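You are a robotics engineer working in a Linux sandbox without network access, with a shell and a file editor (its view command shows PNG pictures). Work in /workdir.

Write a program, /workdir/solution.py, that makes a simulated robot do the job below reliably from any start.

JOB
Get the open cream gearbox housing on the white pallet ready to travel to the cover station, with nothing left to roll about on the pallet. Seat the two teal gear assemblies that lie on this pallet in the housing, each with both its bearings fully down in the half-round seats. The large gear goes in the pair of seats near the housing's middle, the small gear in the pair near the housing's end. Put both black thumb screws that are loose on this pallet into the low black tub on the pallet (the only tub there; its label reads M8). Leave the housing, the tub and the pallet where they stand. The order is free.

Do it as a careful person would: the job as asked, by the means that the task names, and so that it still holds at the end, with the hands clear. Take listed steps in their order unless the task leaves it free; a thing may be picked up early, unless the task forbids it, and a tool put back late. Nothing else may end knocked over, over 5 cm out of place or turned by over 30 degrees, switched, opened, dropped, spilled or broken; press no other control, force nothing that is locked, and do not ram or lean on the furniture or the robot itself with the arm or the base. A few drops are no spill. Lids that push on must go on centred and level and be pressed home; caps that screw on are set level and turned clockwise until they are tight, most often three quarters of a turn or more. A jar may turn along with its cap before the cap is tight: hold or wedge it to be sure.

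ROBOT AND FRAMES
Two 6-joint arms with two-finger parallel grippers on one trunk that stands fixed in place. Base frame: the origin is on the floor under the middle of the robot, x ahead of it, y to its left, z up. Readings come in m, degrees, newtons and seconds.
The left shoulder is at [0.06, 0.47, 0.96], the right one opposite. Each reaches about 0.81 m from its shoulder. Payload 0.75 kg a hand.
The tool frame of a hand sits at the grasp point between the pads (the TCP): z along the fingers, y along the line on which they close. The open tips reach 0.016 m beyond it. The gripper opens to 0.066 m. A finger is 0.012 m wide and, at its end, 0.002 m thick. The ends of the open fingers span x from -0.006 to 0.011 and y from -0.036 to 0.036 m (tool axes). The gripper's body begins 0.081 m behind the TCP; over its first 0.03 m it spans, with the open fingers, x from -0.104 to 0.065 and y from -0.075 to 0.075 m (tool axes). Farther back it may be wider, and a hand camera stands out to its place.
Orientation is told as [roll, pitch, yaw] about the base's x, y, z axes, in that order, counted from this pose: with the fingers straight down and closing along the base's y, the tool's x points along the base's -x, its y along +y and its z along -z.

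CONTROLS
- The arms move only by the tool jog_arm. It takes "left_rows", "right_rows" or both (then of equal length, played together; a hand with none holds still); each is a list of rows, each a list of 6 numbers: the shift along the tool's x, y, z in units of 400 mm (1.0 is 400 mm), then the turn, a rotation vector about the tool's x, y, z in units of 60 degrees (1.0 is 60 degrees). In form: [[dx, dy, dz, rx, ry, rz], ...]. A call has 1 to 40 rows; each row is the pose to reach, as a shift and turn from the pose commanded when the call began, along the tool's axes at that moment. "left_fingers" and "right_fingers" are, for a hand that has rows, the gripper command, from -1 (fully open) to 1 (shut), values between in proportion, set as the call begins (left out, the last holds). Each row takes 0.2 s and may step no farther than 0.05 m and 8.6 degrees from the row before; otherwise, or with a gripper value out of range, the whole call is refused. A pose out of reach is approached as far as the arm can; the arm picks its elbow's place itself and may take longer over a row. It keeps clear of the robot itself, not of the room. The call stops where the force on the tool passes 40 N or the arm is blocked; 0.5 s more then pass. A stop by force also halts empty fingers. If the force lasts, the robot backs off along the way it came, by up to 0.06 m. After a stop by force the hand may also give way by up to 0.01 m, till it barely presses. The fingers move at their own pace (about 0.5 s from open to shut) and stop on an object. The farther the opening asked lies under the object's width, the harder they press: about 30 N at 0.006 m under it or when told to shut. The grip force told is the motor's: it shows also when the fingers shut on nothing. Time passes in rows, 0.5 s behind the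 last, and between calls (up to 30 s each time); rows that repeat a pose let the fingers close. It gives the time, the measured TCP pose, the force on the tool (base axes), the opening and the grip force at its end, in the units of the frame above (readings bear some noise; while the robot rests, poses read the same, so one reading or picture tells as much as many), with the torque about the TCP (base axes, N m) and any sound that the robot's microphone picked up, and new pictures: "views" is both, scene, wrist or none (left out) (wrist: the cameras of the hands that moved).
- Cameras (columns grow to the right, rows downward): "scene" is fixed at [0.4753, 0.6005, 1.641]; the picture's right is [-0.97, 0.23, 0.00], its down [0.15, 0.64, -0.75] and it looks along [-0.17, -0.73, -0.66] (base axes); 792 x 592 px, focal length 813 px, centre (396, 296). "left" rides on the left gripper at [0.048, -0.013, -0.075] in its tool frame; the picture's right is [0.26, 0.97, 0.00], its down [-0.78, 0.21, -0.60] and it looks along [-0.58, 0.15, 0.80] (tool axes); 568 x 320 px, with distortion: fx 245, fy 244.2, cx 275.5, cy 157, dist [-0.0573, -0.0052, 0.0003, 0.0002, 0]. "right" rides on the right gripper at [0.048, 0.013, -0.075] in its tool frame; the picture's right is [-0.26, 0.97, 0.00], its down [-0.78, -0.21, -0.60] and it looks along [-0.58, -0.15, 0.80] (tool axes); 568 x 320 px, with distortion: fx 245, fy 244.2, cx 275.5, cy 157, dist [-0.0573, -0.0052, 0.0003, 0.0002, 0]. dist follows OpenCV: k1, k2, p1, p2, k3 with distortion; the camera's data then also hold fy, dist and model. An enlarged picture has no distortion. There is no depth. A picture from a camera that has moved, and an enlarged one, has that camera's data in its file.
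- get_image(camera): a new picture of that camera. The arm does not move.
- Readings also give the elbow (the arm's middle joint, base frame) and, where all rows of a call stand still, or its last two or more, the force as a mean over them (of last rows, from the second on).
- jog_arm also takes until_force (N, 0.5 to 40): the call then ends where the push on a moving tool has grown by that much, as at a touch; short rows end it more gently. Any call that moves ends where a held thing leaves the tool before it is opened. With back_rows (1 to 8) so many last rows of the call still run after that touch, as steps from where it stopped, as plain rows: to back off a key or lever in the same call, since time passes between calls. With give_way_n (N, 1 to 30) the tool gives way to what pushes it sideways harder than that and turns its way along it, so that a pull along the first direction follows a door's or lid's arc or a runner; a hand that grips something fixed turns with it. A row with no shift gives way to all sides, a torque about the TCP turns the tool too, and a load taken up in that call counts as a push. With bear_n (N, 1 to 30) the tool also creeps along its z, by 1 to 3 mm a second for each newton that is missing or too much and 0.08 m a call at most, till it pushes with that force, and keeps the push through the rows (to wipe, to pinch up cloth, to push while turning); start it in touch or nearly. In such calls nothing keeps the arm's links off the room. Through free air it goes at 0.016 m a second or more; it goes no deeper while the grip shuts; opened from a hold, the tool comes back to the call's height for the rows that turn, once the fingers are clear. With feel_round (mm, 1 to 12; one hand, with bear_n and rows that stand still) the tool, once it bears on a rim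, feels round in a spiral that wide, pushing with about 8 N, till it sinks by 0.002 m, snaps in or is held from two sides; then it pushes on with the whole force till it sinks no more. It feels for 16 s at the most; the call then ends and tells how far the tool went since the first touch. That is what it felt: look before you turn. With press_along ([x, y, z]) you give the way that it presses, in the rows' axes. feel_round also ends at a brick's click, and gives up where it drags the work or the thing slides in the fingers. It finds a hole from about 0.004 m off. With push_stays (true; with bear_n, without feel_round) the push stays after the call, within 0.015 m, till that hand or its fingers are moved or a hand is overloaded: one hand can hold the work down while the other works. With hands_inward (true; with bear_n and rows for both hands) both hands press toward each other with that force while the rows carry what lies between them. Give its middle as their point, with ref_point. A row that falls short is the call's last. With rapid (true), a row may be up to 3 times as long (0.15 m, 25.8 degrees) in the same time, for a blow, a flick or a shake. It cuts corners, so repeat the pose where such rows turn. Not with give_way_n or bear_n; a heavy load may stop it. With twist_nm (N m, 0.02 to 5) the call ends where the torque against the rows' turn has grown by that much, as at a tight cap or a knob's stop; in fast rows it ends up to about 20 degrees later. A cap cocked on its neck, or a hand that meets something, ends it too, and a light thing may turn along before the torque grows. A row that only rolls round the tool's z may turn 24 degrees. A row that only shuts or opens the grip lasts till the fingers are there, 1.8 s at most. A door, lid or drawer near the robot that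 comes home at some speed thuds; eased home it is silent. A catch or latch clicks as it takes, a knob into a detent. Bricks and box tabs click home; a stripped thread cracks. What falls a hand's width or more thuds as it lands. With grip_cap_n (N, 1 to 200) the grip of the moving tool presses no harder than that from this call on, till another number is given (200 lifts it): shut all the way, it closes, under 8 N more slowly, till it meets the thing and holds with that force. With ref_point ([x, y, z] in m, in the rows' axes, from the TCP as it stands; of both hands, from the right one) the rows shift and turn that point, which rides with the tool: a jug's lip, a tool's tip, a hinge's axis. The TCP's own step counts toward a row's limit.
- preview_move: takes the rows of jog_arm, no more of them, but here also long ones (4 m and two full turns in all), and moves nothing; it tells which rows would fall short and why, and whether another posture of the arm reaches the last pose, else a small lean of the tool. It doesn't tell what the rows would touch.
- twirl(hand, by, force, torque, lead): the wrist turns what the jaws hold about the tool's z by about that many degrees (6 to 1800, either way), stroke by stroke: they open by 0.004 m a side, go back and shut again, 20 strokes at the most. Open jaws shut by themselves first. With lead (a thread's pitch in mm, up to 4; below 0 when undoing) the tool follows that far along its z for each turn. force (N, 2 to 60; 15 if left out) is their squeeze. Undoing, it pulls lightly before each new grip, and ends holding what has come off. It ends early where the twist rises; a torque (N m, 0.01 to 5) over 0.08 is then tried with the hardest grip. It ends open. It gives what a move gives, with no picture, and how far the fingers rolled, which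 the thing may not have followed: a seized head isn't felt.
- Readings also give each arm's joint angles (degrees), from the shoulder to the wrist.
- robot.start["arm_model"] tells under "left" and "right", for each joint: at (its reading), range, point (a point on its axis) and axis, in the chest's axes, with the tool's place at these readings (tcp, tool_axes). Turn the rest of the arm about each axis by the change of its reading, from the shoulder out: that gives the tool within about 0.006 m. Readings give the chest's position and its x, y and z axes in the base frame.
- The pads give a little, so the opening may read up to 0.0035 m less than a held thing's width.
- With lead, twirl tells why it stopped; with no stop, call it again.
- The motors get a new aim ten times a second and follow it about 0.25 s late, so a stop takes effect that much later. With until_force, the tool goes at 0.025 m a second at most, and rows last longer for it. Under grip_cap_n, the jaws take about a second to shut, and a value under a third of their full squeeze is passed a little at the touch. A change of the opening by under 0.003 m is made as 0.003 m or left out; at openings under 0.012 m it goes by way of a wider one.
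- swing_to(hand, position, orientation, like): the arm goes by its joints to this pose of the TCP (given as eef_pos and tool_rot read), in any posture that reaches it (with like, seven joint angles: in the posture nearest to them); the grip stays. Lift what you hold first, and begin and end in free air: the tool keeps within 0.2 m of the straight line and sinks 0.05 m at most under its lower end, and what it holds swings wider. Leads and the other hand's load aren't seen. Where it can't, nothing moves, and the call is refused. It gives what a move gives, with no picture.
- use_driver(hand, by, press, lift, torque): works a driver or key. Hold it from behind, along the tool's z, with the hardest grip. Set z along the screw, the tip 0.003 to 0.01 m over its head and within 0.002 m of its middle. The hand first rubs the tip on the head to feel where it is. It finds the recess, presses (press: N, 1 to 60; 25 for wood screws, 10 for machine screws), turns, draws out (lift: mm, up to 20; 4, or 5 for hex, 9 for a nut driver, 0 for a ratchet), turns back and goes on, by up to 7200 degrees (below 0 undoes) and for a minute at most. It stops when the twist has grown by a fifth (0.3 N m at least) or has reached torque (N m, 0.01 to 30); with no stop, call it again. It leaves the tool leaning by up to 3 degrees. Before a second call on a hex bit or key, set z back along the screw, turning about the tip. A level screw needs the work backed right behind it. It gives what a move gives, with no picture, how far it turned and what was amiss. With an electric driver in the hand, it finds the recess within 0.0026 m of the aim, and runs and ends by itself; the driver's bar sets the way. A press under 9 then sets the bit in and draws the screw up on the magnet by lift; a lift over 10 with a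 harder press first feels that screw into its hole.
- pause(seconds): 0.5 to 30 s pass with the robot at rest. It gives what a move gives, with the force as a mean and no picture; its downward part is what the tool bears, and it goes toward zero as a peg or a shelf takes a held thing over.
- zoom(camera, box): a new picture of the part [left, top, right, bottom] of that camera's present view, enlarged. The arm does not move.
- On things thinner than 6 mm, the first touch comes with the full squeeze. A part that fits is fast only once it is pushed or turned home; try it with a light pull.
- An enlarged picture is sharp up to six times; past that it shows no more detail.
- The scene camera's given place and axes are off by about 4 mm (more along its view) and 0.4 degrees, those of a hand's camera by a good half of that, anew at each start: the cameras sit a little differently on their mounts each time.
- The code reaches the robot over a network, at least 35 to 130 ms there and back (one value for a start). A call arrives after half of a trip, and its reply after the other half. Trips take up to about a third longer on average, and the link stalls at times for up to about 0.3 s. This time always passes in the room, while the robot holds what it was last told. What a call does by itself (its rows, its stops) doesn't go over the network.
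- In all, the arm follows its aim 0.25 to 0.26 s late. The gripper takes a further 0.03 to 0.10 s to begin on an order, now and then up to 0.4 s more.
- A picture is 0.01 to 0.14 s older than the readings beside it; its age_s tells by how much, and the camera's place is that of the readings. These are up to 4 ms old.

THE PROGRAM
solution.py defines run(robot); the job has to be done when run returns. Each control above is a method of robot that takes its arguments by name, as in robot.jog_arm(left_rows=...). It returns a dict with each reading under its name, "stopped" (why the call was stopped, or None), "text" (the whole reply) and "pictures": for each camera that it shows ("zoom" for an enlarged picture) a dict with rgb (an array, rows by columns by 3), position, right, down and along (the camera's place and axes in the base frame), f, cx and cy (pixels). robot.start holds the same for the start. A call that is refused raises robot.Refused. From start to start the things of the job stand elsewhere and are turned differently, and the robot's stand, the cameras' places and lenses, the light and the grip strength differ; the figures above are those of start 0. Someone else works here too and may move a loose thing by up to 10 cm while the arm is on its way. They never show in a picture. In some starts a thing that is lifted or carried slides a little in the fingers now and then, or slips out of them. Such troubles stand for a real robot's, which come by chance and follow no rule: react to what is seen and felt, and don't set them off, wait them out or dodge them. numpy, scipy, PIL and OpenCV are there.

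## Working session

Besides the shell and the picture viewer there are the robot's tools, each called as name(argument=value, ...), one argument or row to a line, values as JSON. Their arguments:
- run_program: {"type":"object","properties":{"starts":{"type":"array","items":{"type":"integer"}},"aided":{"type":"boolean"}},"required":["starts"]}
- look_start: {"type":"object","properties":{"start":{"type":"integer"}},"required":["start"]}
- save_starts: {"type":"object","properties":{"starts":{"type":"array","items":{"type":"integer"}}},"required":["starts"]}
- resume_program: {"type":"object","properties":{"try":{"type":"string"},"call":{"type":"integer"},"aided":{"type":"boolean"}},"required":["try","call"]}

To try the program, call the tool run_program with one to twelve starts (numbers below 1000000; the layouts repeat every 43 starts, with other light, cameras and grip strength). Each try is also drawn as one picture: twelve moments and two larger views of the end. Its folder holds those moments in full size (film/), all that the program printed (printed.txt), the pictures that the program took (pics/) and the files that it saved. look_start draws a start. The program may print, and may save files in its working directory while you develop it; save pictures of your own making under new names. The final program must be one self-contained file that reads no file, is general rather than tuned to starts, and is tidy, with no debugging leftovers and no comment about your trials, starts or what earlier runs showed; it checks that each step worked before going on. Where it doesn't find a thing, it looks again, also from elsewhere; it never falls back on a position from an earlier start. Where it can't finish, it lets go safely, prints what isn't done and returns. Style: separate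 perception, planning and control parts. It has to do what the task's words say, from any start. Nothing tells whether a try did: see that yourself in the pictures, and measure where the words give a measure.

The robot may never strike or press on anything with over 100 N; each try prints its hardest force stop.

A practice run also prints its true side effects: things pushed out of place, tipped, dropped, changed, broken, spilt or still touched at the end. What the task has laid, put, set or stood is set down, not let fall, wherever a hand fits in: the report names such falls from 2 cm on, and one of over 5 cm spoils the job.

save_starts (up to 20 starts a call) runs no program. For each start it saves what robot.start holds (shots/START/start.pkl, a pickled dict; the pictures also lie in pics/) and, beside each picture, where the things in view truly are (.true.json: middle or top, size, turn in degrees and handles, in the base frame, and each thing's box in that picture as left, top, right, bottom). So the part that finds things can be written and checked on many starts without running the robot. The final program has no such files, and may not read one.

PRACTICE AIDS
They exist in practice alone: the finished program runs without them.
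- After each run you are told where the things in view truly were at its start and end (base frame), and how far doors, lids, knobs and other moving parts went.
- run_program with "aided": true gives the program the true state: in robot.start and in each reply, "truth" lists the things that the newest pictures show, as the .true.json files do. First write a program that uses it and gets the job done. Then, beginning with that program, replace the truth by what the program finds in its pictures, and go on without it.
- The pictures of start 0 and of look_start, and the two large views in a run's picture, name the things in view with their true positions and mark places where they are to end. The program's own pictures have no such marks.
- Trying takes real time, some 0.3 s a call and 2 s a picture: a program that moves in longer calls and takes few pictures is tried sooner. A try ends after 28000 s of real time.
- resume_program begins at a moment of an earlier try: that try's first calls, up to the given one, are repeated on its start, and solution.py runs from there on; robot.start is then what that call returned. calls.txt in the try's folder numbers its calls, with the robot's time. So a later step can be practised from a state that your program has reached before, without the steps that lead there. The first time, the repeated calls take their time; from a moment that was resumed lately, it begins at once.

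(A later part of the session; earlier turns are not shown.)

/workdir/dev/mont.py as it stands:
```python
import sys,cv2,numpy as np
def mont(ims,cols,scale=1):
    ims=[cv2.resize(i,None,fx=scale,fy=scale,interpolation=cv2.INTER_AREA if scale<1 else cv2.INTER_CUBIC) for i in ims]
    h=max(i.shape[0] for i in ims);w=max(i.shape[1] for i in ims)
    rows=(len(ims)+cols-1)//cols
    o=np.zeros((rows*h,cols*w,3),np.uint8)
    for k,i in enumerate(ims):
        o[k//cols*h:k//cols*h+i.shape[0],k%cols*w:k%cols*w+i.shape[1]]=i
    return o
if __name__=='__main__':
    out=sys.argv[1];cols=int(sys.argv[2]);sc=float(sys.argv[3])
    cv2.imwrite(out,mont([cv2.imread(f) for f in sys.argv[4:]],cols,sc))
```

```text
truly, at the start (base frame, m): small gear assembly middle [0.423, 0.127, 0.944], turned 180.0 degrees; near housing's input seat top [0.409, -0.15, 0.974], turned -178.0 degrees; large gear assembly middle [0.573, 0.102, 0.966], turned 180.0 degrees; near housing's output seat top [0.406, -0.084, 0.974], turned -178.0 degrees; thumb screw middle [0.369, 0.058, 0.937], turned 108.0 degrees; parts tub middle [0.554, -0.102, 0.946], turned -102.0 degrees; thumb screw middle [0.306, -0.079, 0.937], turned 0.0 degrees; gearbox housing middle [0.407, -0.098, 0.959], turned -178.0 degrees; input shaft middle [0.427, 0.127, 0.944], turned to -0.0 degrees (shut 0.0, open 360.0); track roller middle [0.31, -0.165, 0.88], turned to 0.0 degrees (shut 0.0, open 360.0); track roller middle [0.31, 0.154, 0.88], turned to 0.0 degrees (shut 0.0, open 360.0); track roller middle [0.31, 0.199, 0.88], turned to 0.0 degrees (shut 0.0, open 360.0); track roller middle [0.31, -0.21, 0.88], turned to 0.0 degrees (shut 0.0, open 360.0); track roller middle [0.31, 0.245, 0.88], turned to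 0.0 degrees (shut 0.0, open 360.0); track roller middle [0.31, -0.256, 0.88], turned to 0.0 degrees (shut 0.0, open 360.0); workpiece pallet middle [0.473, -0.008, 0.907], turned 180.0 degrees
truly, at the end (base frame, m): small gear assembly middle [0.405, -0.147, 0.998], turned -178.0 degrees; near housing's input seat top [0.407, -0.147, 0.974], turned -178.0 degrees; large gear assembly middle [0.406, -0.081, 0.998], turned -178.0 degrees; near housing's output seat top [0.405, -0.081, 0.974], turned -178.0 degrees; thumb screw middle [0.56, -0.111, 0.931], turned 100.0 degrees; parts tub middle [0.554, -0.097, 0.946], turned -102.0 degrees; thumb screw middle [0.518, -0.108, 0.941], turned -174.0 degrees; gearbox cover middle [0.414, -0.719, 1.029], turned 180.0 degrees; track roller middle [0.31, -0.574, 0.88], turned to -0.0 degrees (shut 0.0, open 360.0); track roller middle [0.31, -0.529, 0.88], turned to 0.0 degrees (shut 0.0, open 360.0); track roller middle [0.31, -0.483, 0.88], turned to 0.0 degrees (shut 0.0, open 360.0); gearbox housing middle [0.414, -0.719, 0.959], turned 180.0 degrees; track roller middle [0.31, -0.438, 0.88], turned to 0.0 degrees (shut 0.0, open 360.0); track roller middle [0.31, -0.392, 0.88], turned to 0.0 degrees (shut 0.0, open 360.0); track roller middle [0.31, -0.347, 0.88], turned to 0.0 degrees (shut 0.0, open 360.0); workpiece pallet middle [0.473, -0.728, 0.907], turned 180.0 degrees
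truly, parts that move: input shaft turns from 0 (shut) to 360 (open) degrees: -0 at the start, -0 to 55.3 on the way, 55.3 at the end; track roller turns from 0 (shut) to 360 (open) degrees: 0 at the start, 0 to 0 on the way, 0 at the end; track roller turns from 0 (shut) to 360 (open) degrees: 0 at the start, -0.6 to 19.1 on the way, 19.1 at the end; track roller turns from 0 (shut) to 360 (open) degrees: 0 at the start, 0 to 0 on the way, 0 at the end; track roller turns from 0 (shut) to 360 (open) degrees: 0 at the start, 0 to 0 on the way, 0 at the end; track roller turns from 0 (shut) to 360 (open) degrees: 0 at the start, 0 to 0 on the way, 0 at the end; track roller turns from 0 (shut) to 360 (open) degrees: 0 at the start, 0 to 0 on the way, 0 at the end; track roller turns from 0 (shut) to 360 (open) degrees: 0 at the start, 0 to 0 on the way, 0 at the end
Both gears are seated, and both screws are in the tub.

start 42: the program ran to its end; ended at 297 s after 149 calls; force stops 0; side effects: none; picture: runs/036_start42/film.png
truly, at the start (base frame, m): small gear assembly middle [0.423, 0.127, 0.944], turned 180.0 degrees; near housing's input seat top [0.395, -0.093, 0.974], turned 180.0 degrees; large gear assembly middle [0.573, 0.102, 0.966], turned 180.0 degrees; near housing's output seat top [0.395, -0.027, 0.974], turned 180.0 degrees; thumb screw middle [0.318, 0.092, 0.937], turned 81.0 degrees; parts tub middle [0.565, -0.111, 0.946], turned 129.0 degrees; thumb screw middle [0.35, -0.173, 0.937], turned 1.0 degrees; gearbox housing middle [0.395, -0.041, 0.959], turned 180.0 degrees; input shaft middle [0.427, 0.127, 0.944], turned to -0.0 degrees (shut 0.0, open 360.0); track roller middle [0.31, -0.165, 0.88], turned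 to 0.0 degrees (shut 0.0, open 360.0); track roller middle [0.31, 0.154, 0.88], turned to 0.0 degrees (shut 0.0, open 360.0); track roller middle [0.31, -0.21, 0.88], turned to 0.0 degrees (shut 0.0, open 360.0); track roller middle [0.31, 0.199, 0.88], turned to 0.0 degrees (shut 0.0, open 360.0); track roller middle [0.31, -0.256, 0.88], turned to 0.0 degrees (shut 0.0, open 360.0); track roller middle [0.31, 0.245, 0.88], turned to 0.0 degrees (shut 0.0, open 360.0); workpiece pallet middle [0.473, -0.008, 0.907], turned 180.0 degrees
truly, at the end (base frame, m): small gear assembly middle [0.39, -0.092, 0.998], turned 178.0 degrees; near housing's input seat top [0.389, -0.092, 0.974], turned 178.0 degrees; large gear assembly middle [0.39, -0.026, 0.998], turned 178.0 degrees; near housing's output seat top [0.39, -0.026, 0.974], turned 178.0 degrees; thumb screw middle [0.557, -0.115, 0.933], turned 77.0 degrees; parts tub middle [0.566, -0.109, 0.946], turned 129.0 degrees; thumb screw middle [0.583, -0.098, 0.933], turned -26.0 degrees; gearbox cover middle [0.414, -0.719, 1.029], turned 180.0 degrees; track roller middle [0.31, -0.574, 0.88], turned to -0.0 degrees (shut 0.0, open 360.0); track roller middle [0.31, -0.529, 0.88], turned to 0.0 degrees (shut 0.0, open 360.0); gearbox housing middle [0.414, -0.719, 0.959], turned 180.0 degrees; track roller middle [0.31, -0.483, 0.88], turned to 0.0 degrees (shut 0.0, open 360.0); track roller middle [0.31, -0.438, 0.88], turned to 0.0 degrees (shut 0.0, open 360.0); track roller middle [0.31, -0.392, 0.88], turned to 0.0 degrees (shut 0.0, open 360.0); workpiece pallet middle [0.473, -0.728, 0.907], turned 180.0 degrees; track roller middle [0.31, -0.347, 0.88], turned to 0.0 degrees (shut 0.0, open 360.0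)
truly, parts that move: input shaft turns from 0 (shut) to 360 (open) degrees: -0 at the start, -14.5 to 0.7 on the way, -14.5 at the end; track roller turns from 0 (shut) to 360 (open) degrees: 0 at the start, 0 to 0 on the way, 0 at the end; track roller turns from 0 (shut) to 360 (open) degrees: 0 at the start, 0 to 16.5 on the way, 8.6 at the end; track roller turns from 0 (shut) to 360 (open) degrees: 0 at the start, 0 to 0 on the way, 0 at the end; track roller turns from 0 (shut) to 360 (open) degrees: 0 at the start, 0 to 0 on the way, 0 at the end; track roller turns from 0 (shut) to 360 (open) degrees: 0 at the start, 0 to 0 on the way, 0 at the end; track roller turns from 0 (shut) to 360 (open) degrees: 0 at the start, 0 to 0 on the way, 0 at the end; track roller turns from 0 (shut) to 360 (open) degrees: 0 at the start, 0 to 0 on the way, 0 at the end
Both gears are seated, and both screws are in the tub.
```

```bash
cd /workdir && md5sum solution.py && wc -l solution.py && ls runs | tail -15 && ls runs/036_start40 && cat runs/036_start40/printed.txt | tail -40
```

```text
894a56941f031388d9a071c6ebe1b81d  solution.py
2080 solution.py
035_start1032
035_start1033
035_start1035
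035_start1036
036_start32
036_start33
036_start34
036_start35
036_start36
036_start37
036_start38
036_start39
036_start40
036_start41
036_start42
calls.txt
film
film.png
pics
printed.txt
solution.py
Setback: there is no room to set the large gear down.
Setback: the large gear would not go down.
Both gears are seated, and both screws are in the tub.
```

View /workdir/runs/036_start40/film.png

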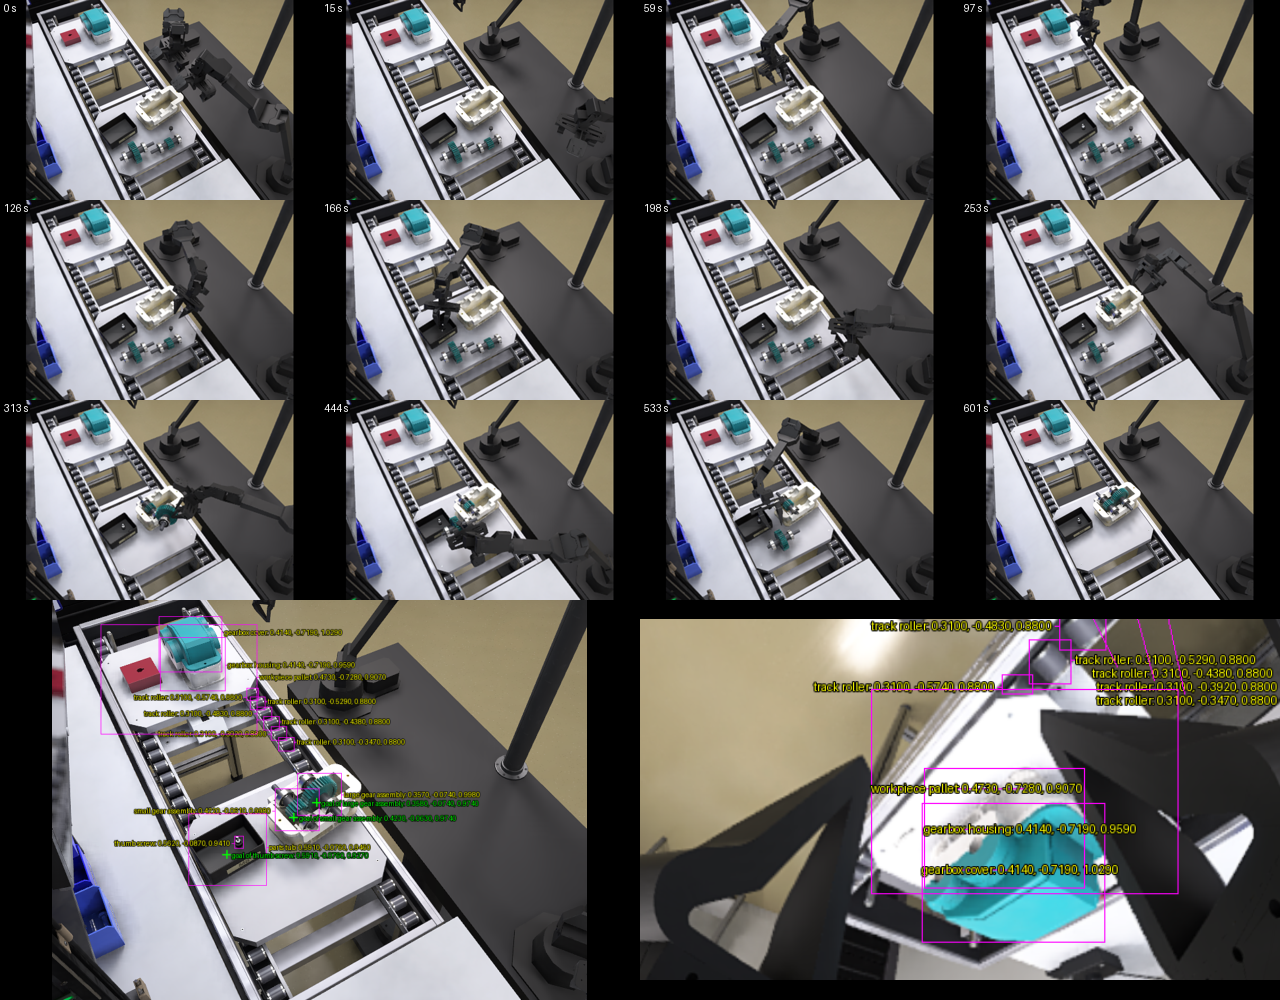

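```bash
cd /workdir && ls runs/036_start40/film runs/036_start40/pics | head -120; wc -l runs/036_start40/calls.txt; sed -n 1,400p runs/036_start40/calls.txt | cut -c1-130 | awk 'NR%1==0' | tail -150
```

```text
runs/036_start40/film:
00_0s.png
01_15s.png
02_59s.png
03_97s.png
04_126s.png
05_166s.png
06_198s.png
07_253s.png
08_313s.png
09_444s.png
10_533s.png
11_601s.png

runs/036_start40/pics:
000_left.json
000_left.png
000_right.json
000_right.png
000_scene.json
000_scene.png
001_zoom.json
001_zoom.png
002_zoom.json
002_zoom.png
011_scene.json
011_scene.png
012_scene.json
012_scene.png
013_zoom.json
013_zoom.png
020_zoom.json
020_zoom.png
024_zoom.json
024_zoom.png
027_zoom.json
027_zoom.png
029_zoom.json
029_zoom.png
033_zoom.json
033_zoom.png
035_zoom.json
035_zoom.png
039_zoom.json
039_zoom.png
042_zoom.json
042_zoom.png
044_zoom.json
044_zoom.png
058_scene.json
058_scene.png
059_zoom.json
059_zoom.png
063_zoom.json
063_zoom.png
066_zoom.json
066_zoom.png
068_zoom.json
068_zoom.png
073_zoom.json
073_zoom.png
075_zoom.json
075_zoom.png
078_zoom.json
078_zoom.png
085_zoom.json
085_zoom.png
087_zoom.json
087_zoom.png
101_scene.json
101_scene.png
102_zoom.json
102_zoom.png
106_zoom.json
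106_zoom.png
108_zoom.json
108_zoom.png
110_zoom.json
110_zoom.png
114_zoom.json
114_zoom.png
116_zoom.json
116_zoom.png
118_zoom.json
118_zoom.png
122_zoom.json
122_zoom.png
124_zoom.json
124_zoom.png
130_zoom.json
130_zoom.png
133_zoom.json
133_zoom.png
138_zoom.json
138_zoom.png
141_zoom.json
141_zoom.png
145_scene.json
145_scene.png
146_zoom.json
146_zoom.png
150_zoom.json
150_zoom.png
152_zoom.json
152_zoom.png
154_zoom.json
154_zoom.png
158_zoom.json
158_zoom.png
160_zoom.json
160_zoom.png
164_zoom.json
164_zoom.png
171_zoom.json
171_zoom.png
175_zoom.json
175_zoom.png
181_zoom.json
181_zoom.png
184_zoom.json
276 runs/036_start40/calls.txt
127 284.8 s zoom
128 287.5 s jog_arm
129 288.6 s jog_arm
130 289.5 s jog_arm
131 289.7 s zoom
132 291.2 s jog_arm
133 291.4 s zoom
134 293.7 s jog_arm
135 294.7 s jog_arm
136 294.9 s zoom
137 301.5 s jog_arm
138 307.1 s jog_arm
139 312.6 s jog_arm
140 318.1 s jog_arm
141 319.3 s jog_arm
142 319.5 s zoom
143 325.8 s jog_arm
144 330.1 s jog_arm
145 330.2 s zoom
146 332.0 s jog_arm
147 333.7 s jog_arm
148 334.6 s jog_arm
149 340.1 s jog_arm
150 341.4 s jog_arm
151 341.6 s zoom
152 343.3 s jog_arm
153 344.2 s jog_arm
154 344.3 s zoom
155 346.3 s zoom
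156 353.2 s jog_arm
157 358.9 s jog_arm
158 364.3 s jog_arm
159 366.8 s jog_arm
160 366.9 s zoom
161 370.5 s jog_arm
162 371.8 s jog_arm
163 377.3 s jog_arm
164 379.2 s jog_arm
165 379.4 s zoom
166 381.5 s jog_arm
167 381.7 s zoom
168 388.8 s jog_arm
169 391.7 s jog_arm
170 391.8 s zoom
171 395.6 s jog_arm
172 395.8 s zoom
173 398.0 s jog_arm
174 399.3 s jog_arm
175 404.8 s jog_arm
176 406.4 s jog_arm
177 406.6 s zoom
178 409.3 s jog_arm
179 410.6 s jog_arm
180 410.7 s zoom
181 417.1 s jog_arm
182 419.7 s jog_arm
183 419.9 s zoom
184 423.2 s jog_arm
185 423.4 s zoom
186 425.6 s jog_arm
187 427.3 s jog_arm
188 428.3 s jog_arm
189 434.0 s jog_arm
190 434.9 s jog_arm
191 435.0 s zoom
192 437.4 s jog_arm
193 437.5 s zoom
194 443.8 s jog_arm
195 446.6 s jog_arm
196 446.8 s zoom
197 450.4 s jog_arm
198 450.6 s zoom
199 453.4 s jog_arm
200 455.2 s jog_arm
201 456.3 s jog_arm
202 461.0 s jog_arm
203 461.1 s zoom
204 463.4 s jog_arm
205 464.2 s jog_arm
206 465.5 s jog_arm
207 465.6 s zoom
208 472.1 s jog_arm
209 475.4 s jog_arm
210 475.5 s zoom
211 478.1 s jog_arm
212 478.9 s jog_arm
213 479.8 s jog_arm
214 480.7 s jog_arm
215 481.6 s jog_arm
216 482.5 s jog_arm
217 483.3 s jog_arm
218 484.2 s jog_arm
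219 485.0 s jog_arm
220 485.9 s jog_arm
221 486.8 s jog_arm
222 487.6 s jog_arm
223 488.5 s jog_arm
224 489.4 s jog_arm
225 490.6 s jog_arm
226 491.9 s jog_arm
227 492.9 s jog_arm
228 494.2 s jog_arm
229 495.3 s jog_arm
230 500.8 s jog_arm
231 503.9 s jog_arm
232 504.7 s swing_to
233 504.9 s get_image
234 505.1 s zoom
235 522.7 s jog_arm
236 526.2 s jog_arm
237 526.3 s zoom
238 529.5 s jog_arm
239 529.6 s zoom
240 532.8 s jog_arm
241 532.9 s zoom
242 535.1 s jog_arm
243 536.2 s jog_arm
244 536.3 s zoom
245 537.6 s jog_arm
246 537.8 s zoom
247 539.9 s jog_arm
248 540.9 s jog_arm
249 541.1 s zoom
250 547.2 s jog_arm
251 552.7 s jog_arm
252 558.1 s jog_arm
253 562.8 s jog_arm
254 563.0 s zoom
255 567.6 s jog_arm
256 567.8 s zoom
257 569.8 s jog_arm
258 571.0 s jog_arm
259 576.6 s jog_arm
260 578.3 s jog_arm
261 578.5 s zoom
262 580.4 s jog_arm
263 580.5 s zoom
264 582.2 s jog_arm
265 583.3 s jog_arm
266 584.2 s jog_arm
267 586.7 s jog_arm
268 587.7 s jog_arm
269 587.9 s zoom
270 591.4 s jog_arm
271 591.6 s zoom
272 597.9 s jog_arm
273 599.6 s jog_arm
274 600.4 s swing_to
275 600.6 s get_image
276 600.8 s zoom
```

```bash
cd /workdir && ls runs/036_start40/pics | grep png | tail -45 | tr '\n' ' '; F=runs/036_start40/film; python dev/mont.py /tmp/m40.png 3 0.75 $F/07_253s.png $F/08_313s.png $F/09_444s.png $F/10_533s.png $F/11_601s.png $F/00_0s.png; cat src/f_job.py
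```

```text
145_scene.png 146_zoom.png 150_zoom.png 152_zoom.png 154_zoom.png 158_zoom.png 160_zoom.png 164_zoom.png 171_zoom.png 175_zoom.png 181_zoom.png 184_zoom.png 185_zoom.png 191_zoom.png 197_zoom.png 199_zoom.png 202_zoom.png 204_zoom.png 210_zoom.png 213_zoom.png 217_zoom.png 219_zoom.png 225_zoom.png 227_zoom.png 231_zoom.png 233_zoom.png 238_zoom.png 242_zoom.png 246_zoom.png 270_scene.png 271_zoom.png 274_zoom.png 276_zoom.png 279_zoom.png 282_zoom.png 284_zoom.png 287_zoom.png 293_zoom.png 295_zoom.png 300_zoom.png 302_zoom.png 308_zoom.png 310_zoom.png 315_scene.png 316_zoom.png 

# ======================================================================================
# The job
# ======================================================================================

SAG = 0.25 * DEG  # about what the weight of a gear may bend a joint by


class Job:
    """Takes stock of the pallet, moves one thing, and so on until nothing is left to do."""
    MOST_STEPS = 14
    MOST_VANTAGES = 6

    def __init__(self, robot):
        self.robot, self.world = robot, World()
        self.hands = [Hand(robot, name) for name in ("left", "right")]
        self.last_look = {hand: hand.reported for hand in self.hands}
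        self.scene_offset = Offset()
        for offset in [self.scene_offset] + [hand.arm.offset for hand in self.hands]:
            self.world.belief.add(offset, offset.PRIOR)
        self.upset = False  # whether a setback may have left something fallen over
        self.reconsidered = False

    # ---- Looking

    def look(self, hand, sag=0.0):
        """Look through the hand's camera; returns the things seen, with the hand's load if it shows."""
        view, seen = hand.view(), []
        self.world.belief.loosen([hand.arm.offset], HandOffset.drift(remoteness(self.last_look[hand], hand.reported), sag))
        self.last_look[hand] = hand.reported
        pose = fit_held(view, hand.held, hand.tool, Bulk(hand.gap).screens(hand.tool)) if hand.load else None
        if pose is not None:
            hand.load.pose = inverse(hand.tool) @ pose
            seen.append(hand.load)
        self.world.regain(view, hand.screens)
        return seen + self.world.observe(view, hand.screens)

    def scene_view(self):
        """A picture from the scene camera, enlarged on the pallet once its place is known."""
        view = View.of(self.robot.get_image(camera="scene")["pictures"]["scene"])
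        if self.world.pallet:
            corners = np.stack(grid((-0.2, 0.2), (-0.185, 0.185), (0.0, 0.07)), axis=1)
            pixels = np.clip(view.project(apply(self.world.pallet.pose, corners)), 0, view.size)
            box = [int(edge) for edge in (*pixels.min(axis=0), *pixels.max(axis=0))]
            view = View.of(self.robot.zoom(camera="scene", box=box)["pictures"]["zoom"])
        return view.mount(self.scene_offset, view.pose, np.eye(4))

    def take_stock(self):
        """Find everything anew with the scene camera, and what that does not show with the hands' cameras."""
        world = self.world
        self.park()
        if world.pallet is None:
            world.locate(self.scene_view(), [])
        world.stir()
        world.doubted = {body for body in world.things if body.shape is not SCREW}
        view = self.scene_view()
        world.backdrop = world.backdrop or view
        if world.one(HOUSING) in world.observe(view, []):
            world.find_pallet(view, [])
        for screw in world.all(SCREW):
            if vanished(view, screw, world.others(screw)):
                world.remove(screw)
        world.hints = []
        world.survey(view, [], self.upset)
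        if world.screws_in_tub and not world.find(view, [], SCREW):
            world.find(view, [], SCREW, fallen=True)
        if world.missing():
            self.look_around(view)

    def look_around(self, scene):
        """Look from the places that show most of what has not been seen yet, or not clearly, until nothing is missing."""
        world = self.world
        ground = world.pallet or world.one(HOUSING) or Body(PALLET, pose_of(world.WORKSPACE))
        middle = ground.position * (1, 1, 0) + PALLET_TOP * Z
        spots = middle + PALLET.spots(25 * MM, 8 * MM) + 20 * MM * Z
        weights, heeded = np.where(in_sight(scene, spots, world.things), 0.25, 1.0), []
        for attempt in range(self.MOST_VANTAGES):
            for hint in world.hints:
                if all(norm(hint - other) > 25 * MM for other in heeded):
                    heeded.append(hint)
                    cloud = hint + np.stack(grid((-15, 0, 15), (-15, 0, 15), (-15, 0)), axis=1) * MM
                    spots, weights = np.vstack([spots, cloud]), np.append(weights, np.full(len(cloud), 3 * weights.sum() / len(cloud)))
            (tool, _), hand = max(((plan_vantage(hand.arm, hand.lens, middle, spots, weights, world.things), hand) for hand in self.hands),
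                                  key=lambda option: option[0][1])
            self.park(but=hand)
            self.travel(hand, tool, FULL_GAP)
            self.look(hand)
            world.survey(hand.last_view, hand.screens, self.upset or attempt > 2)
            if not world.missing():
                return
            weights *= np.where(in_sight(hand.last_view, spots, hand.screens + world.things), 0.25, 1.0)

    def inspect(self, hand, near, bodies, tries=2):
        """Look at the bodies from above a pose, and if need be from another place; True if all were seen."""
        tools = plan_viewpoints(hand.arm, hand.lens, hand.bulk, near, bodies, self.world.things)
        for tool in tools[:1] + [tool for tool in tools if remoteness(tool, tools[0]) > 45 * MM][:tries - 1]:
            self.travel(hand, tool)
            if set(bodies) <= set(self.look(hand)):
                return True
        return False

    # ---- Moving

    def travel(self, hand, goal, opening=None):
        """An empty hand keeps above where things may have been moved to; a load is carried low."""
        far = norm(hand.miss(goal)) > 70 * MM
        lowest = PALLET_TOP + 0.13 if hand.load is None and norm(hand.miss(goal)[:2]) > 0.15 else 0.0
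        points = Bulk(opening or hand.gap, hand.load).points
        corners = plan_route(hand.arm, hand.tool, hand.arm.within_reach(goal), points, self.world.things, lowest)
        hand.go(corners, 22 * MM if far else 9 * MM, opening)

    def withdraw(self, hand, distance):
        """Draw the hand straight up or back along its fingers, whichever leaves more room."""
        ways = hand.arm.raised(hand.tool, distance), backed(hand.tool, distance)
        rooms = [clearance(apply(tool, hand.bulk.points), self.world.things) for tool in ways]
        hand.settle(ways[int(rooms[0] < min(rooms[1], 10 * MM))], (5, 5, 4), 3)

    def park(self, but=None):
        """Draw the hands back, out of each other's way and out of the scene camera's."""
        for hand in self.hands:
            goal = hand.arm.posed(hand.arm.shoulder + [0.16, np.sign(hand.arm.shoulder[1]) * 0.12, 0.17])
            if hand is not but and norm(hand.miss(goal)) > 30 * MM:
                self.travel(hand, goal)
                hand.confirm_aim()

    # ---- Taking and putting

    def take(self, hand, body, grip):
        def in_view():
            self.world.belief.loosen([body], spread_of((1.5, 1.5, 0), (0, 0, 10 if body.shape is SCREW else 1)))
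            return body in self.look(hand)

        self.inspect(hand, grip.tool, [self.world.one(HOUSING)], tries=1)
        sighted = False
        for back, last in ((75 * MM, False), (35 * MM, True)):
            self.travel(hand, backed(grip.tool, back), grip.opening)
            if in_view():
                sighted = True
            elif (last and not sighted) or not coloured(hand.last_view, body, hand.screens):  # dark on dark, outlines fade
                self.world.dismiss(body)
                self.world.survey(hand.last_view, hand.screens, fallen=True)
                raise Setback(f"the {body.shape.name} is not where it was")
            grip = plan_grip(hand.arm, body, self.world.others(body), hand.tool)
            if grip is None:
                raise Setback(f"there is no room to take the {body.shape.name}")
        if norm(hand.miss(backed(grip.tool, 35 * MM))) > 14 * MM:
            self.travel(hand, backed(grip.tool, 35 * MM), grip.opening)
        hand.go([backed(grip.tool, 7 * MM)], opening=grip.opening)
        hand.settle(grip.tool, (2, 2, 2.5), 3)
        relative = inverse(body.pose) @ grip.tool
        in_view()
        hand.settle(body.pose @ relative, (2.5, 2.5, 3), 2)
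        hand.set_fingers(0)
        self.world.remove(body)
        if not -4.5 * MM < hand.gap - width_between_fingers(body.shape, grip.hold) < 1.5 * MM:
            hand.set_fingers(grip.opening)
            raise Setback(f"the fingers did not shut squarely on the {body.shape.name}")
        hand.load = Body(body.shape, inverse(hand.tool) @ body.pose @ relative @ grip.hold)
        self.look(hand)
        body.pose = hand.held.pose
        self.withdraw(hand, 28 * MM)
        self.look(hand, SAG * (body.shape in GEARS))

    def let_go(self, hand, opening):
        hand.load = None
        hand.set_fingers(opening)
        hand.rise(14 * MM)

    def plan_rest(self, hand, place, present=None):
        rest = place.plan(hand.arm, hand.load.shape, hand.load.pose, self.world.things, present)
        if rest is None:
            raise Setback(f"there is no room to set the {hand.load.shape.name} down")
        return rest

    def arrived(self, hand, berth, above):
        """Whether the load is seen to be in the berth, or no higher than this above it."""
        self.world.stir()
        seen = self.look(hand)
        return (hand.load in seen or hand.load.shape is SCREW) and berth.holds(hand.held, 7 * MM, above)

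    def lower(self, hand, berth, rest):
        """Bring the load down into the berth, checking half way that it has not caught; True if it got there."""
        hand.settle(shifted(rest, 30 * MM * Z), (0.8, 2, 3), 5)
        hand.wriggle(shifted(rest, 10 * MM * Z), (0.8, 2, 3), 2.5 * MM)
        if not self.arrived(hand, berth, 18 * MM) or berth.wedges(hand.held):
            return False
        rest = shifted(rest, berth.pose[:3, 3] - apply(rest, hand.focus))
        for _ in range(3):
            hand.settle(rest, (2, 2, 2.5), 1)
            if hand.miss(rest)[2] < -9 * MM:
                break
        return self.arrived(hand, berth, 5 * MM)

    def set_down(self, hand, berth):
        shape, rest = hand.load.shape, self.plan_rest(hand, berth)
        for _ in range(4):
            self.travel(hand, hand.arm.raised(rest.tool, 40 * MM))
            self.look(hand)
            rest = self.plan_rest(hand, berth, hand.tool)
            if self.lower(hand, berth, rest.tool):
                break
            hand.rise(40 * MM + berth.pose[2, 3] - hand.held.position[2])
            self.look(hand)
            rest = self.plan_rest(hand, berth, hand.tool)
            self.inspect(hand, rest.tool, [berth.anchor])
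        else:
            raise Setback(f"the {shape.name} would not go down")
        body = hand.held
        self.world.add(body, spread_of(4, 4))
        self.let_go(hand, rest.opening)
        self.travel(hand, backed(hand.tool, 30 * MM))
        hand.set_fingers(FULL_GAP)
        self.look(hand, SAG * (shape in GEARS))
        self.inspect(hand, rest.tool, [body, berth.anchor])

    def put_in_tub(self, hand, floor):
        """A hand that has sunk a little too deep is left there, as it might jump when raised."""
        rest = self.plan_rest(hand, floor, hand.tool)
        self.travel(hand, hand.arm.raised(rest.tool, 35 * MM))
        self.look(hand)
        rest = self.plan_rest(hand, floor, hand.tool)
        hand.go([hand.arm.raised(rest.tool, 12 * MM)])
        for _ in range(5):
            hand.settle(shifted(rest.tool, -np.clip(hand.miss(rest.tool)[2], 0, 5 * MM) * Z), (3, 3, 2.5), 1)
        if not floor.is_close_below(hand.held):
            raise Setback("the thumb screw did not get down into the tub")
        self.let_go(hand, rest.opening)
        self.world.screws_in_tub += 1
        self.travel(hand, backed(hand.tool, 40 * MM))

    def put(self, hand, place):
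        for _ in range(2):
            if self.inspect(hand, self.plan_rest(hand, place).tool, [place.anchor]):
                (self.set_down if isinstance(place, Berth) else self.put_in_tub)(hand, place)
                return
            self.world.doubted.add(place.anchor)
            self.world.survey(self.scene_view(), [], fallen=False)
            self.world.survey(hand.last_view, hand.screens, fallen=False)
        raise Setback(f"the {place.anchor.shape.name} is not where it was")

    def put_back(self, hand, berth):
        """Set the load down where it came from or, failing that, straight below the hand."""
        try:
            self.set_down(hand, berth)
        except Setback as setback:
            self.note(setback)
        if hand.load:
            try:
                hand.sink()
            finally:
                self.let_go(hand, hand.gap + 14 * MM)

    def carry_out(self, transfer):
        hand = next(hand for hand in self.hands if hand.arm is transfer.arm)
        self.park(but=hand)
        try:
            self.take(hand, transfer.body, transfer.grip)
            self.put(hand, transfer.place)
        except Setback as setback:
            self.note(setback)
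            hand.arm.setbacks[transfer.body.shape] += 1
            if hand.load:
                self.put_back(hand, berth_at(transfer.body.pose, self.world.one(HOUSING)))
            else:
                self.withdraw(hand, 40 * MM)

    def note(self, setback):
        print(f"Setback: {setback}.")
        self.upset = True

    # ---- What is left to do

    def loose_gears(self):
        housing = self.world.one(HOUSING)
        return [gear for shape in GEARS for gear in self.world.all(shape) if not seat_of(housing, gear).holds(gear)]

    def next_transfer(self):
        """Screws come first, while one that falls into the housing can still be fetched out."""
        arms, world = [hand.arm for hand in self.hands], self.world
        housing, tub = world.one(HOUSING), world.one(TUB)
        if not (housing and world.pallet):
            return None
        transfers = [plan_transfer(arms, screw, Floor(tub), screw_stopovers(world.pallet, housing, world.others(screw)),
                                   world.others(screw)) for screw in world.all(SCREW) if tub]
        if not any(transfer.cost < 40 for transfer in transfers):
            transfers += plan_seating(arms, housing, self.loose_gears(), world.things)
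        return min((transfer for transfer in transfers if np.isfinite(transfer.cost)), key=lambda transfer: transfer.cost, default=None)

    def undone(self):
        world = self.world
        return ([f"a {shape.name} was not found" for shape in world.missing()]
                + [f"the {gear.shape.name} is not in its seats" for gear in (self.loose_gears() if world.one(HOUSING) else [])]
                + ["a thumb screw is not in the tub" for _ in world.all(SCREW)])

    def reconsider(self):
        """Screws that no hand can take may have been misjudged, so they are searched for once more; False if there are none."""
        screws = [] if self.reconsidered else self.world.all(SCREW)
        for screw in screws:
            self.world.dismiss(screw)
        self.reconsidered = True
        return bool(screws)

    def work(self):
        for steps_left in range(self.MOST_STEPS, -1, -1):
            try:
                self.take_stock()
                transfer = self.next_transfer() if steps_left else None
                if transfer:
                    self.carry_out(transfer)
                elif not (steps_left and self.reconsider()):
                    self.park()
                    break
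            except Setback as setback:
                self.note(setback)
        print("Not done: " + "; ".join(self.undone()) + "." if self.undone() else "Both gears are seated, and both screws are in the tub.")


def run(robot):
    Job(robot).work()
```

View /tmp/m40.png

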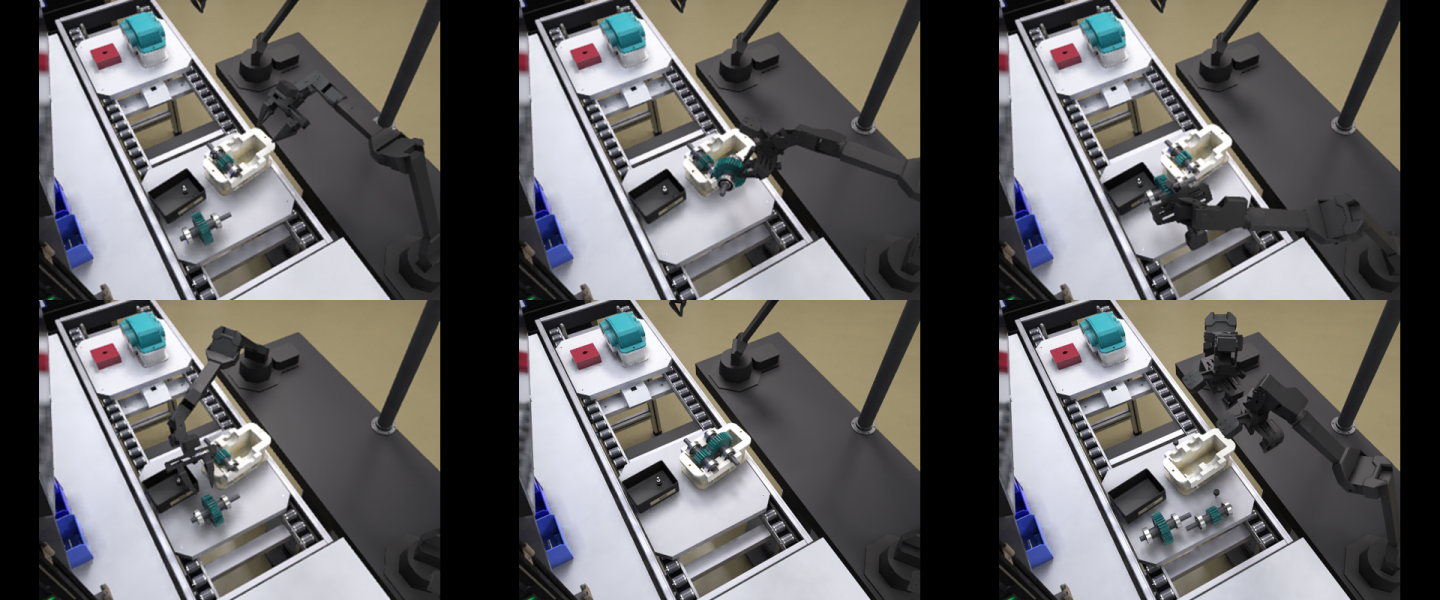

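```bash
cd /workdir && P=runs/036_start40/pics; python dev/mont.py /tmp/m40b.png 2 0.8 $P/146_zoom.png $P/271_zoom.png $P/316_zoom.png $P/102_zoom.png; python dev/mont.py /tmp/m40c.png 4 0.55 $P/164_zoom.png $P/171_zoom.png $P/175_zoom.png $P/181_zoom.png $P/184_zoom.png $P/191_zoom.png $P/197_zoom.png $P/199_zoom.png $P/202_zoom.png $P/204_zoom.png $P/210_zoom.png $P/213_zoom.png $P/217_zoom.png $P/225_zoom.png $P/227_zoom.png $P/231_zoom.png $P/233_zoom.png $P/238_zoom.png $P/242_zoom.png $P/246_zoom.png
```

```text
(no output)
```

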